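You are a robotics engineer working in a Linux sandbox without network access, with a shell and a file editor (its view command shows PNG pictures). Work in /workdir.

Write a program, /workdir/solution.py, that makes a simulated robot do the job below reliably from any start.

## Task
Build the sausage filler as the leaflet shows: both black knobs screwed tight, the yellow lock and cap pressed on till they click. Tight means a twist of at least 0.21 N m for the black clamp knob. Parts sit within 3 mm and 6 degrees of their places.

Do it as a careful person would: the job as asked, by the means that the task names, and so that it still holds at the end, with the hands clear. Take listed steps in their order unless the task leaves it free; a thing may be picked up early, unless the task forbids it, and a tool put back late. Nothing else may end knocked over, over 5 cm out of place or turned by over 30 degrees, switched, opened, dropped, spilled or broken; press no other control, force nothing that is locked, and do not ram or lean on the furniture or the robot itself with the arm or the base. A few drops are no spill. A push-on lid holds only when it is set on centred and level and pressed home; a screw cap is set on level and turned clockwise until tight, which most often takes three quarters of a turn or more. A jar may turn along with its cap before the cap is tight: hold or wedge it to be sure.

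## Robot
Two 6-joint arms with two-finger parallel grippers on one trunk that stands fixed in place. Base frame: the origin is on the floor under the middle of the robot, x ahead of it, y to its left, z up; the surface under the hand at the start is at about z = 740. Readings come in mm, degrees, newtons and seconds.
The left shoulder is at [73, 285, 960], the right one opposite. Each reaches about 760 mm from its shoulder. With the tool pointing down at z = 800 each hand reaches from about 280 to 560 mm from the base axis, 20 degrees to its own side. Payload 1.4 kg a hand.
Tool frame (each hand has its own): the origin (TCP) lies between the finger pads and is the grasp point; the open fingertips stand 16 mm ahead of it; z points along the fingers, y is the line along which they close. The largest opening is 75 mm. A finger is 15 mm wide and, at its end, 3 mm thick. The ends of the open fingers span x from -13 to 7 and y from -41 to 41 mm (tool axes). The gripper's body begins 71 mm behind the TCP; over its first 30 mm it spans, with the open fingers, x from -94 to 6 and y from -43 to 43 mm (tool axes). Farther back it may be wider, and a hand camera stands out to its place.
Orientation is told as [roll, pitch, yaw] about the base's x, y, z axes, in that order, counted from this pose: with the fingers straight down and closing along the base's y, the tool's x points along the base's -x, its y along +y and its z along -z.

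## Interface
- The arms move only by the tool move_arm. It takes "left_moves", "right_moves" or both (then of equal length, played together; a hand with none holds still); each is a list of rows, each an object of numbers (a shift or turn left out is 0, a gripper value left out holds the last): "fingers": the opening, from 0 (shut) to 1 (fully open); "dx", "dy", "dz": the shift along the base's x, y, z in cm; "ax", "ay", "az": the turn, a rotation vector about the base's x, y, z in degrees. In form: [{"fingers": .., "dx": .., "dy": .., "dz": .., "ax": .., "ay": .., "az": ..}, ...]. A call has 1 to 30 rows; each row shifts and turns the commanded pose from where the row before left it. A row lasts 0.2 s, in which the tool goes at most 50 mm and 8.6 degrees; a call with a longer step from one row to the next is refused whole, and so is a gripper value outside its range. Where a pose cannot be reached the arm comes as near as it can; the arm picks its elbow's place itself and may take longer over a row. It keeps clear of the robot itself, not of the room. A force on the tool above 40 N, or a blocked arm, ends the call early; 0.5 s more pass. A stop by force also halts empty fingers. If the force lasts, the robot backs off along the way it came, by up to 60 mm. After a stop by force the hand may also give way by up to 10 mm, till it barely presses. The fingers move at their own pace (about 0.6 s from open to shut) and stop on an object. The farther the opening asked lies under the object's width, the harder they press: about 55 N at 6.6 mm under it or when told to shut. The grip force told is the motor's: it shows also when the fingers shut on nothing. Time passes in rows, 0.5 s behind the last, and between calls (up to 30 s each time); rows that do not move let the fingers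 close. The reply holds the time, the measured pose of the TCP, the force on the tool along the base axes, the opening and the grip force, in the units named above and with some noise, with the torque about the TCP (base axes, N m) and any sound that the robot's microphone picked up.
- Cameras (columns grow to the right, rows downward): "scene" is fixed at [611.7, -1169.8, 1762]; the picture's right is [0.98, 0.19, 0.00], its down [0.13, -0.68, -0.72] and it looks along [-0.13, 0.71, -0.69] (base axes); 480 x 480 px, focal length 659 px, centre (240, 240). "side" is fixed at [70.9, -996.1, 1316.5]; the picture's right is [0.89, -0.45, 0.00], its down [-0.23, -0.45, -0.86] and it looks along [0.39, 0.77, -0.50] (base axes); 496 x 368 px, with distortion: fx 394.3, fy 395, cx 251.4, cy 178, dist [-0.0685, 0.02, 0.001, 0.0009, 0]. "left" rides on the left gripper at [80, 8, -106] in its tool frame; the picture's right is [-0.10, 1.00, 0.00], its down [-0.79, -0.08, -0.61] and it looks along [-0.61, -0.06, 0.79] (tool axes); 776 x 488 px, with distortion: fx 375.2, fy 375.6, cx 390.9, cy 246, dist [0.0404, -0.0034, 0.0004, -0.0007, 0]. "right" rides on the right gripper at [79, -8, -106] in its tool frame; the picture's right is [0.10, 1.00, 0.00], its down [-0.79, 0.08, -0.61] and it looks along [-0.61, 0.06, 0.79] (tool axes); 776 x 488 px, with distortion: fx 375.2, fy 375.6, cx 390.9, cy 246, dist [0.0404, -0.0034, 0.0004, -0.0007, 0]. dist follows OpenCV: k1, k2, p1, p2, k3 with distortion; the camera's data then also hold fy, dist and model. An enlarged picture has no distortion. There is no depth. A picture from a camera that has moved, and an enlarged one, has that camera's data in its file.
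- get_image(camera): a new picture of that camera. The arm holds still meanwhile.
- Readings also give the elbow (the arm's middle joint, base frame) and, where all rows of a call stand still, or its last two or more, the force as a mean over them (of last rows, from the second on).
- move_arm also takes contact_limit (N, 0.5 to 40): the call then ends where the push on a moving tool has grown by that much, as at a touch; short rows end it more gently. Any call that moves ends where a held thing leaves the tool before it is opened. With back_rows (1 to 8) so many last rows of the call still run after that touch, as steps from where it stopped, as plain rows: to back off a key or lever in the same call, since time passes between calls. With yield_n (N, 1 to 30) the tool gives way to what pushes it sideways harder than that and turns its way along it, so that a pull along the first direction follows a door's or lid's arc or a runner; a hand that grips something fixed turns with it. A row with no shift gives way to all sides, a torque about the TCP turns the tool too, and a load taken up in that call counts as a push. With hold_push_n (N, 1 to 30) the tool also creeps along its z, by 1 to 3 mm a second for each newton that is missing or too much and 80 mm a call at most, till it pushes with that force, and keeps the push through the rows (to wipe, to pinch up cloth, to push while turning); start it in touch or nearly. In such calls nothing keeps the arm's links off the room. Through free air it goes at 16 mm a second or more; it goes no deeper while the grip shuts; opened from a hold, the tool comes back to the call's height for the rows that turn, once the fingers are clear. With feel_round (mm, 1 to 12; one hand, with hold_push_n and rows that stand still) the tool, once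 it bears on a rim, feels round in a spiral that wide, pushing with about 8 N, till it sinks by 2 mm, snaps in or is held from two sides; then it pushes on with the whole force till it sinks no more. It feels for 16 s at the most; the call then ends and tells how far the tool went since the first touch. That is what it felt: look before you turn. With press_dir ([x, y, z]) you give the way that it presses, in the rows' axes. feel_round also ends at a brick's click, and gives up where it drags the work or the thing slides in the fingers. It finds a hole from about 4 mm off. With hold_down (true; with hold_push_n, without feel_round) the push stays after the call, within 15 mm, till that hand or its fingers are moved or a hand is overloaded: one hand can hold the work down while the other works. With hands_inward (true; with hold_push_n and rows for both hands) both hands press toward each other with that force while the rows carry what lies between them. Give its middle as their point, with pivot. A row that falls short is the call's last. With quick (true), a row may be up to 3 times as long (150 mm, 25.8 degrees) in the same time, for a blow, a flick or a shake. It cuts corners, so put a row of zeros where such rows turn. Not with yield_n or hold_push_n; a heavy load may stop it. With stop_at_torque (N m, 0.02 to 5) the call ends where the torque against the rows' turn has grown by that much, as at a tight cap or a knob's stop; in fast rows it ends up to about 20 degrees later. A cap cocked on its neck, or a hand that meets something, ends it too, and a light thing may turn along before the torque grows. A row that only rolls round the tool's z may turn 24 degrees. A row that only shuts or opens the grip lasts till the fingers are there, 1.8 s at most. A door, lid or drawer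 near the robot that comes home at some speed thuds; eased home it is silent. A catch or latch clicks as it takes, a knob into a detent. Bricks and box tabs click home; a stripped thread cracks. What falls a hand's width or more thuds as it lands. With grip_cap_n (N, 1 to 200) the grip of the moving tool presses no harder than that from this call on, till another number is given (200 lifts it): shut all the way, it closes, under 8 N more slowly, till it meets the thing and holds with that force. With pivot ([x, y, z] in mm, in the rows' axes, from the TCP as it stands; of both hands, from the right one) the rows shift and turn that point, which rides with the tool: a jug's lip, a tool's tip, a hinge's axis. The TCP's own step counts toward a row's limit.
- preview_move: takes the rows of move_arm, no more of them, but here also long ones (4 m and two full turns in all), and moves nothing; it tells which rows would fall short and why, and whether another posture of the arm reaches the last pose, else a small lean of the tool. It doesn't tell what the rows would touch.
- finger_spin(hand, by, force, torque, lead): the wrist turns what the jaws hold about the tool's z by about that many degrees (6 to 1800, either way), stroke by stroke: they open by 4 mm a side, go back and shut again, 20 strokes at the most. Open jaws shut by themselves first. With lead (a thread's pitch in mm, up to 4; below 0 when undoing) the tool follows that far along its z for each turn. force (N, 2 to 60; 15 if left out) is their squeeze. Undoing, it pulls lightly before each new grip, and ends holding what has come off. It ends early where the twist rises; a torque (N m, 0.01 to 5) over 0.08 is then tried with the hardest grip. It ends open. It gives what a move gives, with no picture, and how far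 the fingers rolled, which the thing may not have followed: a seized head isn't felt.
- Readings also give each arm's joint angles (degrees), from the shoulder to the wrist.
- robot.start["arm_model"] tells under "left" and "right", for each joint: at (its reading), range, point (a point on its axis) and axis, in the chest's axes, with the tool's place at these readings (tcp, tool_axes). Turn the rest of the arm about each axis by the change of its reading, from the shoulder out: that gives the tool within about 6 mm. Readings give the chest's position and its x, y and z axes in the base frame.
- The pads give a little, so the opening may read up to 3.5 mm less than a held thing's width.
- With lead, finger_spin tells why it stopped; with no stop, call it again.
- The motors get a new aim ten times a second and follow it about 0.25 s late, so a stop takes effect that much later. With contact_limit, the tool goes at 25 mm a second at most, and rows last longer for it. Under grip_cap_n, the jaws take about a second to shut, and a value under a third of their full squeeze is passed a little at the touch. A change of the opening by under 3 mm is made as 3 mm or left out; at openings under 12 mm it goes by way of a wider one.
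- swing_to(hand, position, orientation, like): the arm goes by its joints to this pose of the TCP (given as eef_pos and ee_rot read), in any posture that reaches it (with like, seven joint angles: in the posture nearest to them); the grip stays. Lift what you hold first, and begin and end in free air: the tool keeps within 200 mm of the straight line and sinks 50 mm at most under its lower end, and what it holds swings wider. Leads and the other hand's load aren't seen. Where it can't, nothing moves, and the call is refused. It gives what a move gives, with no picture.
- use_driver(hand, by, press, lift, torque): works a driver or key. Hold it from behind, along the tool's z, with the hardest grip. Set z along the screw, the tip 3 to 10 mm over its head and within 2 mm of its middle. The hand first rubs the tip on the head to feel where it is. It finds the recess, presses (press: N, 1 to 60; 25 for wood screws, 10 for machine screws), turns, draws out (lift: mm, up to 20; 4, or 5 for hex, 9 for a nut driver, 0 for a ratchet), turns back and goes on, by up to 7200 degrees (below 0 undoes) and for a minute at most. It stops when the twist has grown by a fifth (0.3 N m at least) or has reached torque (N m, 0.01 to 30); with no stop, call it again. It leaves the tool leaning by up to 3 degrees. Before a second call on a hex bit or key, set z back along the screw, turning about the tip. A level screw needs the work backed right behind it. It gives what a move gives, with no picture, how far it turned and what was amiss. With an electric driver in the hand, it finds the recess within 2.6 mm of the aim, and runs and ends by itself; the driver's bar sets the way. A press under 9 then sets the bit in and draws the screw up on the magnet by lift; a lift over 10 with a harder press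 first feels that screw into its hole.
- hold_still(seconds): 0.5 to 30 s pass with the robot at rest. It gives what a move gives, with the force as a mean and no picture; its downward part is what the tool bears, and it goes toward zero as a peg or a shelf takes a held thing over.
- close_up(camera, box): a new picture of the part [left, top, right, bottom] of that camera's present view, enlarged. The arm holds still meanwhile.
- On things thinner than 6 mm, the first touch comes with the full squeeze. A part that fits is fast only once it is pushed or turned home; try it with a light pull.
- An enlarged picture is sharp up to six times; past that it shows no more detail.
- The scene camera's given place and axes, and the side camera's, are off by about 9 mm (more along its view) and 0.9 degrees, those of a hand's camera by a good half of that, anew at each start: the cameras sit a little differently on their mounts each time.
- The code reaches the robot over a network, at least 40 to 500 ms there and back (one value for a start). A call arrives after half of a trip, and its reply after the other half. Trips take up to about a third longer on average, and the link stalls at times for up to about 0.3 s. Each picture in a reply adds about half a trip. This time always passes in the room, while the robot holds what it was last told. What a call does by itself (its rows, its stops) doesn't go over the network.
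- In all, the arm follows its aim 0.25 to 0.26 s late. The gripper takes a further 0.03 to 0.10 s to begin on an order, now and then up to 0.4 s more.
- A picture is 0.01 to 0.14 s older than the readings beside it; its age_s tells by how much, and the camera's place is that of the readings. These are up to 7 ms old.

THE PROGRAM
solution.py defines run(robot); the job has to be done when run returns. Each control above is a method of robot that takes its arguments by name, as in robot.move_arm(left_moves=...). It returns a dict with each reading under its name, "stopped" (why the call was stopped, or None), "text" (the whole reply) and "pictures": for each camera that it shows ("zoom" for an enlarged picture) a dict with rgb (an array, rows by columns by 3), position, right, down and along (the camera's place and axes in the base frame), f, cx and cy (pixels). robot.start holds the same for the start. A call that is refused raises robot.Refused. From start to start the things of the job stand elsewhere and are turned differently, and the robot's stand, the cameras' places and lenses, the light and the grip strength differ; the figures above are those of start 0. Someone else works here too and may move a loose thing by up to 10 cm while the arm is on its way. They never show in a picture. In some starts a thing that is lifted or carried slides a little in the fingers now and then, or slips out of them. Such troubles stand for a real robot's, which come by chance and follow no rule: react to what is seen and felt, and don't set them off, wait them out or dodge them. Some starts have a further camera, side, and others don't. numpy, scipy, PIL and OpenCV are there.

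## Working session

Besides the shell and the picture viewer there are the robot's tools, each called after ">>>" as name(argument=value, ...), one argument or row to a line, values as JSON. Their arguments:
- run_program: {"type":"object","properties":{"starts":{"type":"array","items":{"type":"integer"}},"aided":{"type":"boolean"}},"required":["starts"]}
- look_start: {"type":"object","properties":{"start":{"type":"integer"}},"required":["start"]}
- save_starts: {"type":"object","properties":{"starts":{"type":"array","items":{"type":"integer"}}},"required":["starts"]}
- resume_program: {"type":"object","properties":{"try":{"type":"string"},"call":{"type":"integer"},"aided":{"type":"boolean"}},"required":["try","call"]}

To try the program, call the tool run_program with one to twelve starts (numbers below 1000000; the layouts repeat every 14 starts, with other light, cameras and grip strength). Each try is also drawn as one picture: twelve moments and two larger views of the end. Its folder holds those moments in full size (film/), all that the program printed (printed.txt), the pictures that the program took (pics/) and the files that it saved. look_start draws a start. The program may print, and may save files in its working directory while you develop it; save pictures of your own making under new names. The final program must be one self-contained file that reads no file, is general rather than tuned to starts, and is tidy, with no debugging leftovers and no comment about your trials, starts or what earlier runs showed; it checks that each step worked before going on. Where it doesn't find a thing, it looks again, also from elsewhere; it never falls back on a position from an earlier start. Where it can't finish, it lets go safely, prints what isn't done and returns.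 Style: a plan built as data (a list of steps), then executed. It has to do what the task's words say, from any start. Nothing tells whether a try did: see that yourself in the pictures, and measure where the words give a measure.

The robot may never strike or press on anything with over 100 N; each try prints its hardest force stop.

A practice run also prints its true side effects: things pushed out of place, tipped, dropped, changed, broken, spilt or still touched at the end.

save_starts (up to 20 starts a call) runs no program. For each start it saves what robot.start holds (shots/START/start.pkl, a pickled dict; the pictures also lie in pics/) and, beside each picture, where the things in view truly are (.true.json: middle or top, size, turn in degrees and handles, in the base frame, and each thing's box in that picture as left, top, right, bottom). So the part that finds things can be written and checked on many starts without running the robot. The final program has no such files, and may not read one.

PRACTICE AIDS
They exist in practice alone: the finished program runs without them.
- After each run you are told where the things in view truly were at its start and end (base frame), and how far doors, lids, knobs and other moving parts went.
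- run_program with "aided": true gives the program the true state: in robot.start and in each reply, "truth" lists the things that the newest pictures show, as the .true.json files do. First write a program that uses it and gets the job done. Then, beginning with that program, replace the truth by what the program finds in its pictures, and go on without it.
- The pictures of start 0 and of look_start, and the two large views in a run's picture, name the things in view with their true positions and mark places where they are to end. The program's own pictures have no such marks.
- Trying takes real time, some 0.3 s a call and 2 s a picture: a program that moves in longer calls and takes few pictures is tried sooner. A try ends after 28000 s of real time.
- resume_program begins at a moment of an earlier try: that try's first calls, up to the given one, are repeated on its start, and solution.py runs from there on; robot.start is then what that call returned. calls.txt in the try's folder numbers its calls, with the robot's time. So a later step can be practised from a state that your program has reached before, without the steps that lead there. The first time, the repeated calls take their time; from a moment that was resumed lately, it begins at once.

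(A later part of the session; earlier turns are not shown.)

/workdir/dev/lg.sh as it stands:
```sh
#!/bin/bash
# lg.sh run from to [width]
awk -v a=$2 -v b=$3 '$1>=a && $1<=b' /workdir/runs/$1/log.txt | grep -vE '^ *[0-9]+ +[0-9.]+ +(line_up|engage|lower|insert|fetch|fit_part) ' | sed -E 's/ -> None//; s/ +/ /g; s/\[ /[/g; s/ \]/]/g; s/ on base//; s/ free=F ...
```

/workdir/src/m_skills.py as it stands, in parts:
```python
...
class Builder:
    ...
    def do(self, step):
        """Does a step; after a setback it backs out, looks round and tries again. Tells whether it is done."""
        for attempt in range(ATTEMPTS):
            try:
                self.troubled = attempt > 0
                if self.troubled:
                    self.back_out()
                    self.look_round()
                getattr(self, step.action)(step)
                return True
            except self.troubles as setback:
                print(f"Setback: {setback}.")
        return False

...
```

>>> run_program(
  starts=[32,33,34,35,36,38,39,41,29,37],
  aided=true,
)

```text
start 32: the program ran to its end; ended at 2293 s after 1115 calls; force stops 1, the hardest at 40 N; side effects: none; picture: runs/043_start32/film.png
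truly, at the start (base frame, mm): sausage filler base middle [633.0, 46.0, 841.0], turned -81.0 degrees; filling nozzle middle [372.0, 139.0, 753.0], turned 28.0 degrees; blue sealing ring middle [429.0, 407.0, 756.0], turned -89.0 degrees; filler barrel middle [629.0, 332.0, 795.0], turned 14.0 degrees; piston middle [695.0, 490.0, 829.0], turned 23.0 degrees; red bridge middle [631.0, -174.0, 761.0], turned -72.0 degrees; nylon washer middle [369.0, -46.0, 742.0], turned -31.0 degrees; nylon washer middle [420.0, 37.0, 742.0], turned -162.0 degrees; hand wheel middle [414.0, -331.0, 747.0], turned 141.0 degrees; yellow nozzle lock middle [480.0, 20.0, 746.0], turned 71.0 degrees; black clamp knob middle [465.0, 103.0, 748.0], turned 175.0 degrees; black clamp knob middle [501.0, -204.0, 748.0], turned 2.0 degrees; yellow spindle cap middle [422.0, -45.0, 748.0], turned -37.0 degrees; lock rest middle [440.0, 310.0, 746.0], turned -90.0 degrees; nozzle rest middle [480.0, 220.0, 748.0], turned -90.0 degrees; washer rest middle [440.0, -140.0, 747.0], turned -90.0 degrees
truly, at the end (base frame, mm): sausage filler base middle [418.0, 85.0, 841.0], turned 7.0 degrees; filling nozzle middle [430.0, -11.0, 773.0], turned 7.0 degrees; blue sealing ring middle [419.0, 90.0, 797.0], turned -141.0 degrees; filler barrel middle [417.0, 90.0, 854.0], turned -42.0 degrees; piston middle [418.0, 89.0, 888.0], turned 4.0 degrees; red bridge middle [417.0, 89.0, 914.0], turned 7.0 degrees; nylon washer middle [346.0, 81.0, 921.0], turned -20.0 degrees; nylon washer middle [489.0, 97.0, 921.0], turned -153.0 degrees; hand wheel middle [417.0, 89.0, 959.0], turned -176.0 degrees; yellow nozzle lock middle [425.0, 31.0, 807.0], turned -173.0 degrees; black clamp knob middle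 [489.0, 98.0, 932.0], turned 171.0 degrees; black clamp knob middle [346.0, 81.0, 932.0], turned 21.0 degrees; yellow spindle cap middle [418.0, 89.0, 975.0], turned 1.0 degrees; seal board middle [427.0, 416.0, 747.0], turned -89.0 degrees; lock rest middle [440.0, 310.0, 746.0], turned -90.0 degrees; nozzle rest middle [480.0, 220.0, 748.0], turned -90.0 degrees
calls 1115 clock 2292 cpu 251

start 33: the program ran to its end; ended at 2896 s after 1134 calls; force stops 0; side effects: none; picture: runs/043_start33/film.png
truly, at the start (base frame, mm): sausage filler base middle [538.0, 209.0, 841.0], turned -137.0 degrees; filling nozzle middle [397.0, 20.0, 753.0], turned 82.0 degrees; blue sealing ring middle [246.0, 313.0, 756.0], turned -47.0 degrees; filler barrel middle [454.0, 382.0, 795.0], turned -108.0 degrees; piston middle [277.0, 468.0, 829.0], turned -9.0 degrees; red bridge middle [605.0, -38.0, 761.0], turned -23.0 degrees; nylon washer middle [464.0, -83.0, 742.0], turned -53.0 degrees; nylon washer middle [654.0, -292.0, 751.0], turned -75.0 degrees; hand wheel middle [612.0, -270.0, 747.0], turned -62.0 degrees; yellow nozzle lock middle [348.0, -65.0, 746.0], turned -178.0 degrees; black clamp knob middle [229.0, 74.0, 748.0], turned -92.0 degrees; black clamp knob middle [473.0, 84.0, 748.0], turned -107.0 degrees; yellow spindle cap middle [707.0, 67.0, 748.0], turned 44.0 degrees; nozzle rest middle [325.0, 141.0, 748.0], turned -45.0 degrees; lock rest middle [233.0, 177.0, 746.0], turned -45.0 degrees; seal board middle [246.0, 313.0, 747.0], turned -47.0 degrees
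truly, at the end (base frame, mm): sausage filler base middle [448.0, 264.0, 841.0], turned -30.0 degrees; filling nozzle middle [400.0, 180.0, 773.0], turned -30.0 degrees; blue sealing ring middle [451.0, 268.0, 797.0], turned 70.0 degrees; filler barrel middle [451.0, 268.0, 854.0], turned -102.0 degrees; piston middle [451.0, 269.0, 888.0], turned -28.0 degrees; red bridge middle [451.0, 269.0, 914.0], turned -30.0 degrees; nylon washer middle [513.0, 232.0, 921.0], turned -37.0 degrees; nylon washer middle [388.0, 304.0, 921.0], turned -68.0 degrees; hand wheel middle [451.0, 269.0, 959.0], turned -29.0 degrees; yellow nozzle lock middle [421.0, 217.0, 807.0], turned 150.0 degrees; black clamp knob middle [513.0, 233.0, 932.0], turned -36.0 degrees; black clamp knob middle [388.0, 304.0, 932.0], turned -100.0 degrees; yellow spindle cap middle [451.0, 269.0, 975.0], turned 64.0 degrees; seal board middle [243.0, 312.0, 747.0], turned -47.0 degrees; lock rest middle [233.0, 177.0, 746.0], turned -45.0 degrees; nozzle rest middle [325.0, 141.0, 748.0], turned -45.0 degrees
calls 1134 clock 2896 cpu 272

start 34: the program ran to its end; ended at 1932 s after 983 calls; force stops 0; side effects: wf knob2 is still touched; picture: runs/043_start34/film.png
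truly, at the start (base frame, mm): sausage filler base middle [577.0, -36.0, 841.0], turned 105.0 degrees; filling nozzle middle [304.0, -78.0, 753.0], turned 175.0 degrees; blue sealing ring middle [344.0, 358.0, 756.0], turned -107.0 degrees; filler barrel middle [586.0, 172.0, 795.0], turned -57.0 degrees; piston middle [529.0, 322.0, 829.0], turned -133.0 degrees; red bridge middle [572.0, -250.0, 761.0], turned -103.0 degrees; nylon washer middle [320.0, 13.0, 746.0], turned 7.0 degrees; nylon washer middle [440.0, -92.0, 742.0], turned -21.0 degrees; hand wheel middle [369.0, -391.0, 747.0], turned -180.0 degrees; yellow nozzle lock middle [423.0, 220.0, 746.0], turned -128.0 degrees; black clamp knob middle [478.0, -283.0, 748.0], turned 123.0 degrees; black clamp knob middle [417.0, -40.0, 748.0], turned -69.0 degrees; yellow spindle cap middle [515.0, -463.0, 748.0], turned -138.0 degrees; lock rest middle [340.0, 210.0, 746.0], turned -90.0 degrees; washer rest middle [340.0, -240.0, 747.0], turned -90.0 degrees; nozzle rest middle [329.0, 45.0, 748.0], turned -107.0 degrees
truly, at the end (base frame, mm): sausage filler base middle [446.0, -70.0, 843.0], turned 33.0 degrees; filling nozzle middle [497.0, -149.0, 772.0], turned 33.0 degrees; blue sealing ring middle [442.0, -65.0, 799.0], turned 148.0 degrees; filler barrel middle [444.0, -66.0, 856.0], turned -102.0 degrees; piston middle [445.0, -67.0, 890.0], turned 123.0 degrees; red bridge middle [445.0, -67.0, 916.0], turned -148.0 degrees; nylon washer middle [384.0, -107.0, 923.0], turned -39.0 degrees; nylon washer middle [505.0, -29.0, 923.0], turned 24.0 degrees; hand wheel middle [369.0, -391.0, 747.0], turned -180.0 degrees; yellow nozzle lock middle [475.0, -114.0, 807.0], turned 32.0 degrees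; black clamp knob middle [478.0, -283.0, 748.0], turned 123.0 degrees; black clamp knob middle [505.0, -29.0, 934.0], turned -72.0 degrees; yellow spindle cap middle [515.0, -463.0, 748.0], turned -138.0 degrees; nozzle rest middle [329.0, 45.0, 748.0], turned -107.0 degrees; bridge rest middle [571.0, -256.0, 748.0], turned -100.0 degrees; washer rest middle [340.0, -240.0, 747.0], turned -90.0 degrees
140 the base is not where it was.
643 the washer is not where it was.
677 the washer is not where it was.
  r = _umath_linalg.det(a, signature=signature)
983 SVD did not converge.
983 SVD did not converge.
983 SVD did not converge.
FAILED tighten (black knob)
calls 983 clock 1932 cpu 258

start 35: the program ran to its end; ended at 2105 s after 1011 calls; force stops 0; side effects: none; picture: runs/043_start35/film.png
truly, at the start (base frame, mm): sausage filler base middle [472.0, -152.0, 841.0], turned -169.0 degrees; filling nozzle middle [627.0, 202.0, 753.0], turned -56.0 degrees; blue sealing ring middle [420.0, 210.0, 756.0], turned -90.0 degrees; filler barrel middle [717.0, -98.0, 795.0], turned -141.0 degrees; piston middle [733.0, 66.0, 829.0], turned -169.0 degrees; red bridge middle [552.0, -345.0, 761.0], turned -91.0 degrees; nylon washer middle [378.0, -499.0, 742.0], turned -166.0 degrees; nylon washer middle [598.0, -631.0, 742.0], turned -103.0 degrees; hand wheel middle [512.0, -507.0, 747.0], turned 92.0 degrees; yellow nozzle lock middle [355.0, 19.0, 746.0], turned 3.0 degrees; black clamp knob middle [640.0, -285.0, 748.0], turned -176.0 degrees; black clamp knob middle [732.0, -233.0, 748.0], turned 148.0 degrees; yellow spindle cap middle [357.0, -314.0, 748.0], turned -162.0 degrees; washer rest middle [440.0, -340.0, 747.0],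 turned -90.0 degrees; nozzle rest middle [480.0, 20.0, 748.0], turned -90.0 degrees; lock rest middle [440.0, 110.0, 746.0], turned -90.0 degrees
truly, at the end (base frame, mm): sausage filler base middle [431.0, -112.0, 841.0], turned 146.0 degrees; filling nozzle middle [485.0, -32.0, 773.0], turned 146.0 degrees; blue sealing ring middle [428.0, -116.0, 797.0], turned -129.0 degrees; filler barrel middle [428.0, -117.0, 854.0], turned -107.0 degrees; piston middle [429.0, -117.0, 888.0], turned 148.0 degrees; red bridge middle [428.0, -117.0, 914.0], turned 146.0 degrees; nylon washer middle [368.0, -76.0, 921.0], turned -95.0 degrees; nylon washer middle [488.0, -157.0, 921.0], turned -55.0 degrees; hand wheel middle [429.0, -116.0, 959.0], turned 147.0 degrees; yellow nozzle lock middle [461.0, -68.0, 807.0], turned 146.0 degrees; black clamp knob middle [368.0, -76.0, 932.0], turned -147.0 degrees; black clamp knob middle [488.0, -157.0, 932.0], turned 163.0 degrees; yellow spindle cap middle [429.0, -117.0, 975.0], turned -139.0 degrees; washer rest middle [440.0, -340.0, 747.0], turned -90.0 degrees; seal board middle [429.0, 211.0, 747.0], turned -88.0 degrees; bridge rest middle [551.0, -345.0, 748.0], turned -92.0 degrees
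384 the red bridge has slipped from the fingers.
calls 1011 clock 2105 cpu 234

start 36: the program ran to its end; ended at 1429 s after 726 calls; force stops 0; side effects: wf piston is still touched; picture: runs/043_start36/film.png
truly, at the start (base frame, mm): sausage filler base middle [532.0, -52.0, 841.0], turned 114.0 degrees; filling nozzle middle [357.0, -88.0, 753.0], turned 135.0 degrees; blue sealing ring middle [363.0, 319.0, 756.0], turned -94.0 degrees; filler barrel middle [723.0, 117.0, 795.0], turned 129.0 degrees; piston middle [525.0, 323.0, 829.0], turned -74.0 degrees; red bridge middle [503.0, -338.0, 761.0], turned -93.0 degrees; nylon washer middle [280.0, -36.0, 742.0], turned -109.0 degrees; nylon washer middle [370.0, 3.0, 742.0], turned -152.0 degrees; hand wheel middle [300.0, -469.0, 747.0], turned -148.0 degrees; yellow nozzle lock middle [236.0, -105.0, 746.0], turned -86.0 degrees; black clamp knob middle [248.0, -207.0, 748.0], turned 2.0 degrees; black clamp knob middle [387.0, -373.0, 748.0], turned -171.0 degrees; yellow spindle cap middle [599.0, -259.0, 748.0], turned -20.0 degrees; nozzle rest middle [380.0, 120.0, 748.0], turned -90.0 degrees; lock rest middle [340.0, 210.0, 746.0], turned -90.0 degrees; washer rest middle [340.0, -240.0, 747.0], turned -90.0 degrees
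truly, at the end (base frame, mm): sausage filler base middle [387.0, -66.0, 841.0], turned 29.0 degrees; filling nozzle middle [433.0, -151.0, 773.0], turned 29.0 degrees; blue sealing ring middle [385.0, -62.0, 797.0], turned -134.0 degrees; filler barrel middle [384.0, -62.0, 854.0], turned 84.0 degrees; piston middle [385.0, -63.0, 1010.0], turned -151.0 degrees; red bridge middle [503.0, -338.0, 761.0], turned -93.0 degrees; nylon washer middle [407.0, -302.0, 742.0], turned -159.0 degrees; nylon washer middle [268.0, 63.0, 742.0], turned -157.0 degrees; hand wheel middle [300.0, -469.0, 747.0], turned -148.0 degrees; yellow nozzle lock middle [413.0, -113.0, 807.0], turned 27.0 degrees; black clamp knob middle [248.0, -207.0, 748.0], turned 2.0 degrees; black clamp knob middle [387.0, -373.0, 748.0], turned -171.0 degrees; yellow spindle cap middle [599.0, -259.0, 748.0], turned -20.0 degrees; washer rest middle [340.0, -240.0, 747.0], turned -90.0 degrees; nozzle rest middle [380.0, 120.0, 748.0], turned -90.0 degrees; bridge rest middle [503.0, -338.0, 748.0], turned -93.0 degrees
95 the yellow lock is not where it was.
441 the left hand cannot reach there.
672 the piston does not sit well.
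726 the left hand cannot reach there.
FAILED fit part (piston)
calls 726 clock 1428 cpu 213

start 38: the program ran to its end; ended at 2769 s after 1315 calls; force stops 0; side effects: none; picture: runs/043_start38/film.png
truly, at the start (base frame, mm): sausage filler base middle [514.0, -11.0, 841.0], turned 89.0 degrees; filling nozzle middle [671.0, 83.0, 753.0], turned -144.0 degrees; blue sealing ring middle [436.0, 406.0, 756.0], turned -106.0 degrees; filler barrel middle [551.0, 248.0, 795.0], turned -100.0 degrees; piston middle [756.0, 229.0, 829.0], turned 97.0 degrees; red bridge middle [636.0, -253.0, 761.0], turned -92.0 degrees; nylon washer middle [535.0, -156.0, 742.0], turned 67.0 degrees; nylon washer middle [427.0, -284.0, 742.0], turned -111.0 degrees; hand wheel middle [610.0, -418.0, 747.0], turned -68.0 degrees; yellow nozzle lock middle [560.0, 158.0, 746.0], turned 146.0 degrees; black clamp knob middle [326.0, -80.0, 748.0], turned -132.0 degrees; black clamp knob middle [391.0, -19.0, 748.0], turned 70.0 degrees; yellow spindle cap middle [387.0, 41.0, 748.0], turned 173.0 degrees; lock rest middle [390.0, 260.0, 746.0], turned -90.0 degrees; nozzle rest middle [430.0, 170.0, 748.0], turned -90.0 degrees; seal board middle [436.0, 406.0, 747.0], turned -106.0 degrees
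truly, at the end (base frame, mm): sausage filler base middle [382.0, -16.0, 841.0], turned 47.0 degrees; filling nozzle middle [452.0, -82.0, 773.0], turned 47.0 degrees; blue sealing ring middle [377.0, -13.0, 797.0], turned 162.0 degrees; filler barrel middle [378.0, -12.0, 854.0], turned -138.0 degrees; piston middle [379.0, -12.0, 888.0], turned 47.0 degrees; red bridge middle [378.0, -13.0, 914.0], turned -133.0 degrees; nylon washer middle [329.0, -65.0, 921.0], turned 103.0 degrees; nylon washer middle [427.0, 39.0, 921.0], turned -65.0 degrees; hand wheel middle [379.0, -12.0, 959.0], turned -44.0 degrees; yellow nozzle lock middle [421.0, -53.0, 807.0], turned 47.0 degrees; black clamp knob middle [328.0, -65.0, 932.0], turned -137.0 degrees; black clamp knob middle [427.0, 40.0, 932.0], turned 64.0 degrees; yellow spindle cap middle [379.0, -12.0, 975.0], turned 164.0 degrees; seal board middle [438.0, 399.0, 747.0], turned -107.0 degrees; lock rest middle [390.0, 260.0, 746.0], turned -90.0 degrees; washer rest middle [390.0, -190.0, 747.0], turned -90.0 degrees
647 the right hand cannot reach there.
calls 1315 clock 2768 cpu 302

start 39: the program ran to its end; ended at 1190 s after 544 calls; force stops 0; side effects: none; picture: runs/043_start39/film.png
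truly, at the start (base frame, mm): sausage filler base middle [414.0, -232.0, 841.0], turned -88.0 degrees; filling nozzle middle [267.0, -185.0, 753.0], turned 42.0 degrees; blue sealing ring middle [415.0, 120.0, 756.0], turned -56.0 degrees; filler barrel middle [607.0, 8.0, 795.0], turned -25.0 degrees; piston middle [462.0, -57.0, 829.0], turned 9.0 degrees; red bridge middle [426.0, -445.0, 761.0], turned -114.0 degrees; nylon washer middle [534.0, -494.0, 742.0], turned 170.0 degrees; nylon washer middle [251.0, -303.0, 742.0], turned -11.0 degrees; hand wheel middle [494.0, -610.0, 747.0], turned -102.0 degrees; yellow nozzle lock middle [219.0, 112.0, 746.0], turned -56.0 degrees; black clamp knob middle [201.0, -453.0, 748.0], turned -109.0 degrees; black clamp knob middle [600.0, -172.0, 748.0], turned -68.0 degrees; yellow spindle cap middle [344.0, -391.0, 748.0], turned 19.0 degrees; lock rest middle [290.0, 60.0, 746.0], turned -90.0 degrees; washer rest middle [290.0, -390.0, 747.0], turned -90.0 degrees; nozzle rest middle [330.0, -30.0, 748.0], turned -90.0 degrees
truly, at the end (base frame, mm): sausage filler base middle [435.0, -234.0, 841.0], turned -101.0 degrees; filling nozzle middle [340.0, -217.0, 773.0], turned -101.0 degrees; blue sealing ring middle [440.0, -236.0, 797.0], turned -97.0 degrees; filler barrel middle [440.0, -235.0, 854.0], turned -68.0 degrees; piston middle [439.0, -236.0, 888.0], turned -14.0 degrees; red bridge middle [286.0, 176.0, 745.0], turned 41.0 degrees; nylon washer middle [534.0, -494.0, 742.0], turned 170.0 degrees; nylon washer middle [251.0, -303.0, 742.0], turned -11.0 degrees; hand wheel middle [315.0, -589.0, 747.0], turned -151.0 degrees; yellow nozzle lock middle [382.0, -224.0, 807.0], turned 80.0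 degrees; black clamp knob middle [201.0, -453.0, 748.0], turned -109.0 degrees; black clamp knob middle [296.0, -492.0, 748.0], turned -110.0 degrees; yellow spindle cap middle [344.0, -391.0, 748.0], turned 19.0 degrees; washer rest middle [290.0, -390.0, 747.0], turned -90.0 degrees; bridge rest middle [425.0, -444.0, 748.0], turned -113.0 degrees
324 the piston has slipped from the fingers.
398 the red bridge has slipped from the fingers.
544 the piston is not to be seen.
FAILED fit part (piston)
calls 544 clock 1190 cpu 258

start 41: the program ran to its end; ended at 3059 s after 1481 calls; force stops 1, the hardest at 40 N; side effects: none; picture: runs/043_start41/film.png
truly, at the start (base frame, mm): sausage filler base middle [562.0, -69.0, 841.0], turned 94.0 degrees; filling nozzle middle [362.0, 196.0, 753.0], turned 5.0 degrees; blue sealing ring middle [455.0, 337.0, 756.0], turned -93.0 degrees; filler barrel middle [597.0, 124.0, 795.0], turned -174.0 degrees; piston middle [661.0, 364.0, 829.0], turned -123.0 degrees; red bridge middle [612.0, -291.0, 761.0], turned -95.0 degrees; nylon washer middle [443.0, -116.0, 742.0], turned 148.0 degrees; nylon washer middle [345.0, -299.0, 742.0], turned 159.0 degrees; hand wheel middle [529.0, -462.0, 747.0], turned 54.0 degrees; yellow nozzle lock middle [554.0, 408.0, 746.0], turned 162.0 degrees; black clamp knob middle [451.0, -333.0, 748.0], turned -92.0 degrees; black clamp knob middle [382.0, -74.0, 748.0], turned -112.0 degrees; yellow spindle cap middle [370.0, -413.0, 748.0], turned -57.0 degrees; washer rest middle [440.0, -240.0, 747.0], turned -90.0 degrees; seal board middle [455.0, 337.0, 747.0], turned -93.0 degrees; lock rest middle [440.0, 210.0, 746.0], turned -90.0 degrees
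truly, at the end (base frame, mm): sausage filler base middle [417.0, -70.0, 841.0], turned 61.0 degrees; filling nozzle middle [502.0, -117.0, 773.0], turned 61.0 degrees; blue sealing ring middle [413.0, -67.0, 797.0], turned -154.0 degrees; filler barrel middle [412.0, -68.0, 854.0], turned 167.0 degrees; piston middle [412.0, -68.0, 888.0], turned 151.0 degrees; red bridge middle [413.0, -69.0, 914.0], turned -118.0 degrees; nylon washer middle [447.0, -5.0, 921.0], turned 143.0 degrees; nylon washer middle [379.0, -131.0, 921.0], turned -172.0 degrees; hand wheel middle [413.0, -68.0, 959.0], turned 151.0 degrees; yellow nozzle lock middle [465.0, -96.0, 807.0], turned 60.0 degrees; black clamp knob middle [447.0, -5.0, 932.0], turned -70.0 degrees; black clamp knob middle [378.0, -131.0, 932.0], turned -121.0 degrees; yellow spindle cap middle [412.0, -68.0, 975.0], turned -13.0 degrees; seal board middle [458.0, 331.0, 747.0], turned -93.0 degrees; washer rest middle [440.0, -240.0, 747.0], turned -90.0 degrees; lock rest middle [440.0, 210.0, 746.0], turned -90.0 degrees
439 the yellow lock does not go in.
694 the left hand cannot reach there.
calls 1481 clock 3059 cpu 292

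start 29: the program ran to its end; ended at 2400 s after 1045 calls; force stops 0; side effects: none; picture: runs/043_start29/film.png
truly, at the start (base frame, mm): sausage filler base middle [628.0, 18.0, 841.0], turned 117.0 degrees; filling nozzle middle [362.0, 250.0, 753.0], turned -151.0 degrees; blue sealing ring middle [472.0, 436.0, 756.0], turned -92.0 degrees; filler barrel middle [711.0, 269.0, 795.0], turned -87.0 degrees; piston middle [603.0, 468.0, 829.0], turned 171.0 degrees; red bridge middle [690.0, -201.0, 761.0], turned -94.0 degrees; nylon washer middle [390.0, -120.0, 742.0], turned 51.0 degrees; nylon washer middle [349.0, -279.0, 742.0], turned -119.0 degrees; hand wheel middle [462.0, -336.0, 747.0], turned -156.0 degrees; yellow nozzle lock middle [385.0, 143.0, 746.0], turned 2.0 degrees; black clamp knob middle [409.0, -39.0, 748.0], turned -16.0 degrees; black clamp knob middle [517.0, -130.0, 748.0], turned 10.0 degrees; yellow spindle cap middle [524.0, -224.0, 748.0], turned -111.0 degrees; nozzle rest middle [480.0, 220.0, 748.0], turned -90.0 degrees; washer rest middle [440.0, -140.0, 747.0], turned -90.0 degrees; lock rest middle [440.0, 310.0, 746.0], turned -90.0 degrees
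truly, at the end (base frame, mm): sausage filler base middle [413.0, 72.0, 841.0], turned 75.0 degrees; filling nozzle middle [507.0, 48.0, 773.0], turned 75.0 degrees; blue sealing ring middle [409.0, 74.0, 797.0], turned -151.0 degrees; filler barrel middle [408.0, 73.0, 854.0], turned -119.0 degrees; piston middle [409.0, 73.0, 888.0], turned 168.0 degrees; red bridge middle [409.0, 73.0, 914.0], turned -105.0 degrees; nylon washer middle [427.0, 143.0, 921.0], turned 53.0 degrees; nylon washer middle [391.0, 4.0, 921.0], turned -68.0 degrees; hand wheel middle [409.0, 73.0, 959.0], turned -104.0 degrees; yellow nozzle lock middle [465.0, 58.0, 807.0], turned 75.0 degrees; black clamp knob middle [427.0, 143.0, 932.0], turned -12.0 degrees; black clamp knob middle [390.0, 4.0, 932.0], turned 33.0 degrees; yellow spindle cap middle [409.0, 73.0, 975.0], turned -63.0 degrees; seal board middle [473.0, 429.0, 747.0], turned -92.0 degrees; lock rest middle [440.0, 310.0, 746.0], turned -90.0 degrees
409 the right hand cannot reach there.
calls 1045 clock 2400 cpu 242

start 37: the program ran to its end; ended at 2054 s after 998 calls; force stops 0; side effects: none; picture: runs/043_start37/film.png
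truly, at the start (base frame, mm): sausage filler base middle [637.0, 7.0, 841.0], turned -83.0 degrees; filling nozzle middle [542.0, -178.0, 753.0], turned -54.0 degrees; blue sealing ring middle [481.0, 302.0, 756.0], turned -104.0 degrees; filler barrel middle [680.0, -190.0, 795.0], turned 45.0 degrees; piston middle [605.0, 266.0, 829.0], turned 9.0 degrees; red bridge middle [628.0, -384.0, 761.0], turned -84.0 degrees; nylon washer middle [459.0, -52.0, 742.0], turned 57.0 degrees; nylon washer middle [533.0, -257.0, 742.0], turned 20.0 degrees; hand wheel middle [437.0, -536.0, 747.0], turned -142.0 degrees; yellow nozzle lock middle [385.0, -35.0, 746.0], turned 134.0 degrees; black clamp knob middle [553.0, -338.0, 748.0], turned -172.0 degrees; black clamp knob middle [419.0, -111.0, 748.0], turned -148.0 degrees; yellow spindle cap middle [402.0, -173.0, 748.0], turned 173.0 degrees; lock rest middle [440.0, 160.0, 746.0], turned -90.0 degrees; nozzle rest middle [480.0, 70.0, 748.0], turned -90.0 degrees; washer rest middle [440.0, -290.0, 747.0], turned -90.0 degrees
truly, at the end (base frame, mm): sausage filler base middle [405.0, -49.0, 841.0], turned 35.0 degrees; filling nozzle middle [460.0, -128.0, 773.0], turned 35.0 degrees; blue sealing ring middle [402.0, -45.0, 797.0], turned -148.0 degrees; filler barrel middle [402.0, -45.0, 854.0], turned 55.0 degrees; piston middle [402.0, -44.0, 888.0], turned -54.0 degrees; red bridge middle [402.0, -45.0, 914.0], turned 35.0 degrees; nylon washer middle [461.0, -4.0, 921.0], turned 73.0 degrees; nylon washer middle [343.0, -86.0, 921.0], turned 58.0 degrees; hand wheel middle [403.0, -45.0, 959.0], turned -54.0 degrees; yellow nozzle lock middle [436.0, -93.0, 807.0], turned 34.0 degrees; black clamp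 knob middle [343.0, -86.0, 932.0], turned -146.0 degrees; black clamp knob middle [461.0, -4.0, 932.0], turned -152.0 degrees; yellow spindle cap middle [402.0, -44.0, 975.0], turned -166.0 degrees; washer rest middle [440.0, -290.0, 747.0], turned -90.0 degrees; seal board middle [482.0, 311.0, 747.0], turned -105.0 degrees
694 the fingers missed the knob.
calls 998 clock 2054 cpu 232
```

```bash
cd /workdir; sort -n /tmp/mem.log | tail -1; grep -h '!!!!' runs/043_start*/log.txt /dev/null -H | sed 's/runs.043_start//; s/.log.txt//; s/ \+/ /g; s/Setback: //' | cut -c1-170; dev/lg.sh 043_start34 972 990 190
```

```text
1869
29: 409 956.0 !!!! the right hand cannot reach there. glide < grasp < take < fetch < bring < fit_part < do
34: 140 320.5 !!!! the base is not where it was. overlook < pull < place_base < do
34: 643 1229.7 !!!! the washer is not where it was. take < fetch < bring < fit_part < do
34: 677 1301.6 !!!! the washer is not where it was. take < fetch < bring < fit_part < do
34: 983 1932.0 !!!! SVD did not converge. _raise_linalgerror_svd_nonconvergence < svd < scipy.spatial.transform._rotation.Rotation.from_matrix < between < rows < send < w
34: 983 1932.0 !!!! SVD did not converge. _raise_linalgerror_svd_nonconvergence < svd < scipy.spatial.transform._rotation.Rotation.from_matrix < between < rows < send < f
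34: 983 1932.0 !!!! SVD did not converge. _raise_linalgerror_svd_nonconvergence < svd < scipy.spatial.transform._rotation.Rotation.from_matrix < between < rows < send < f
35: 384 797.3 !!!! the red bridge has slipped from the fingers. call < <genexpr> < send < follow < follow < drive < travel < bring < fit_part < do
36: 95 234.4 !!!! the yellow lock is not where it was. take < park < place_base < do
36: 441 912.9 !!!! the left hand cannot reach there. settle < hover < engage < insert < fit_part < do
36: 672 1323.9 !!!! the piston does not sit well. fit_part < do
36: 726 1427.7 !!!! the left hand cannot reach there. glide < insert < fit_part < do
37: 694 1387.5 !!!! the fingers missed the knob. tighten < do
38: 647 1341.0 !!!! the right hand cannot reach there. glide < grasp < take < fetch < bring < fit_part < do
39: 324 694.2 !!!! the piston has slipped from the fingers. call < <genexpr> < send < follow < follow < rise < grasp < fit_part < do
39: 398 862.5 !!!! the red bridge has slipped from the fingers. call < <genexpr> < send < follow < follow < rise < grasp < take < park < uncover < fetch < bring < fit_par
39: 544 1190.2 !!!! the piston is not to be seen. uncover < fetch < bring < fit_part < do
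41: 439 938.0 !!!! the yellow lock does not go in. engage < insert < fit_part < do
41: 694 1437.1 !!!! the left hand cannot reach there. settle < grasp < take < fetch < bring < fit_part < do
 975 1917.2 settle left [456.1 -9.5 942.2] [0 0 10] 1.50 3 miss [0.1 1.3 -8.3 0.1 0.5 0.2] F [9 -11 3]
 978 1925.1 ! move_arm {'stop_at_torque': 0.22} 
 983 1932 !!!! Setback: SVD did not converge _raise_linalgerror_svd_nonconvergence < svd < scipy.spatial.transform._rotation.Rotation.from_matrix < between < rows < send < wring < tighten < 
 983 1932 back_out
 983 1932 !!!! Setback: SVD did not converge _raise_linalgerror_svd_nonconvergence < svd < scipy.spatial.transform._rotation.Rotation.from_matrix < between < rows < send < follow < follow < 
 983 1932 back_out
 983 1932 !!!! Setback: SVD did not converge _raise_linalgerror_svd_nonconvergence < svd < scipy.spatial.transform._rotation.Rotation.from_matrix < between < rows < send < follow < follow < 
 983 1932 #### FAILED tighten (black knob)
 983 1932 #### checkpoint before step 13 cpu 258
```

```bash
cd /workdir; wc -l src/*.py; ls dev; cat build.sh
```

```text
   102 src/a_geometry.py
   173 src/b_shapes.py
   249 src/c_parts.py
   242 src/d_vision.py
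   229 src/e_arm.py
    95 src/f_calibration.py
    82 src/i_rig.py
   113 src/j_survey.py
   262 src/k_scene.py
   527 src/l_planning.py
   744 src/m_skills.py
    59 src/n_plan.py
  2877 total
basefit.py
cal011.pkl
cal012.pkl
cams006.pkl
cams006b.pkl
cases.py
diag.py
dims.py
e1.py
e10.py
e11.py
e2.py
e3.py
e4.py
e5.py
e6.py
e7.py
e8.py
e9.py
fingerfit.py
fkerr.py
fkerr2.py
frames.py
harness.py
kin.py
lagshow.py
layouts.pkl
lg.sh
lib0.py
mk.sh
mock.py
off.py
pick.py
replay.py
scene0.pkl
scene1.pkl
scene10.pkl
scene11.pkl
scene12.pkl
scene13.pkl
scene2.pkl
scene3.pkl
scene4.pkl
scene5.pkl
scene6.pkl
scene7.pkl
scene8.pkl
scene9.pkl
sceneb0.pkl
sceneb1.pkl
sceneb10.pkl
sceneb11.pkl
sceneb12.pkl
sceneb13.pkl
sceneb2.pkl
sceneb3.pkl
sceneb4.pkl
sceneb5.pkl
sceneb6.pkl
sceneb7.pkl
sceneb8.pkl
sceneb9.pkl
sight012.pkl
sub.py
t1.py
t10.py
t11.py
t12.py
t13.py
t14.py
t15.py
t2.py
t3.py
t4.py
t5.py
t6.py
t7.py
t8.py
t9.py
t_meet.py
top.py
traces.py
x1.py
x2.py
x3.py
x4.py
x5.py
x6.py
x7.py
x8.py
#!/bin/bash
# build.sh            -> final program;  build.sh dev/xN.py [try call] -> harness with that experiment
cd /workdir
if [ -z "$1" ]; then cat src/*.py > solution.py; else
  cat src/*.py dev/harness.py $1 > solution.py
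  if [ -n "$2" ]; then echo "RESUME = ('$2', $3)" >> solution.py; else echo "RESUME = None" >> solution.py; fi
fi
python3 -m py_compile solution.py && wc -l solution.py
```

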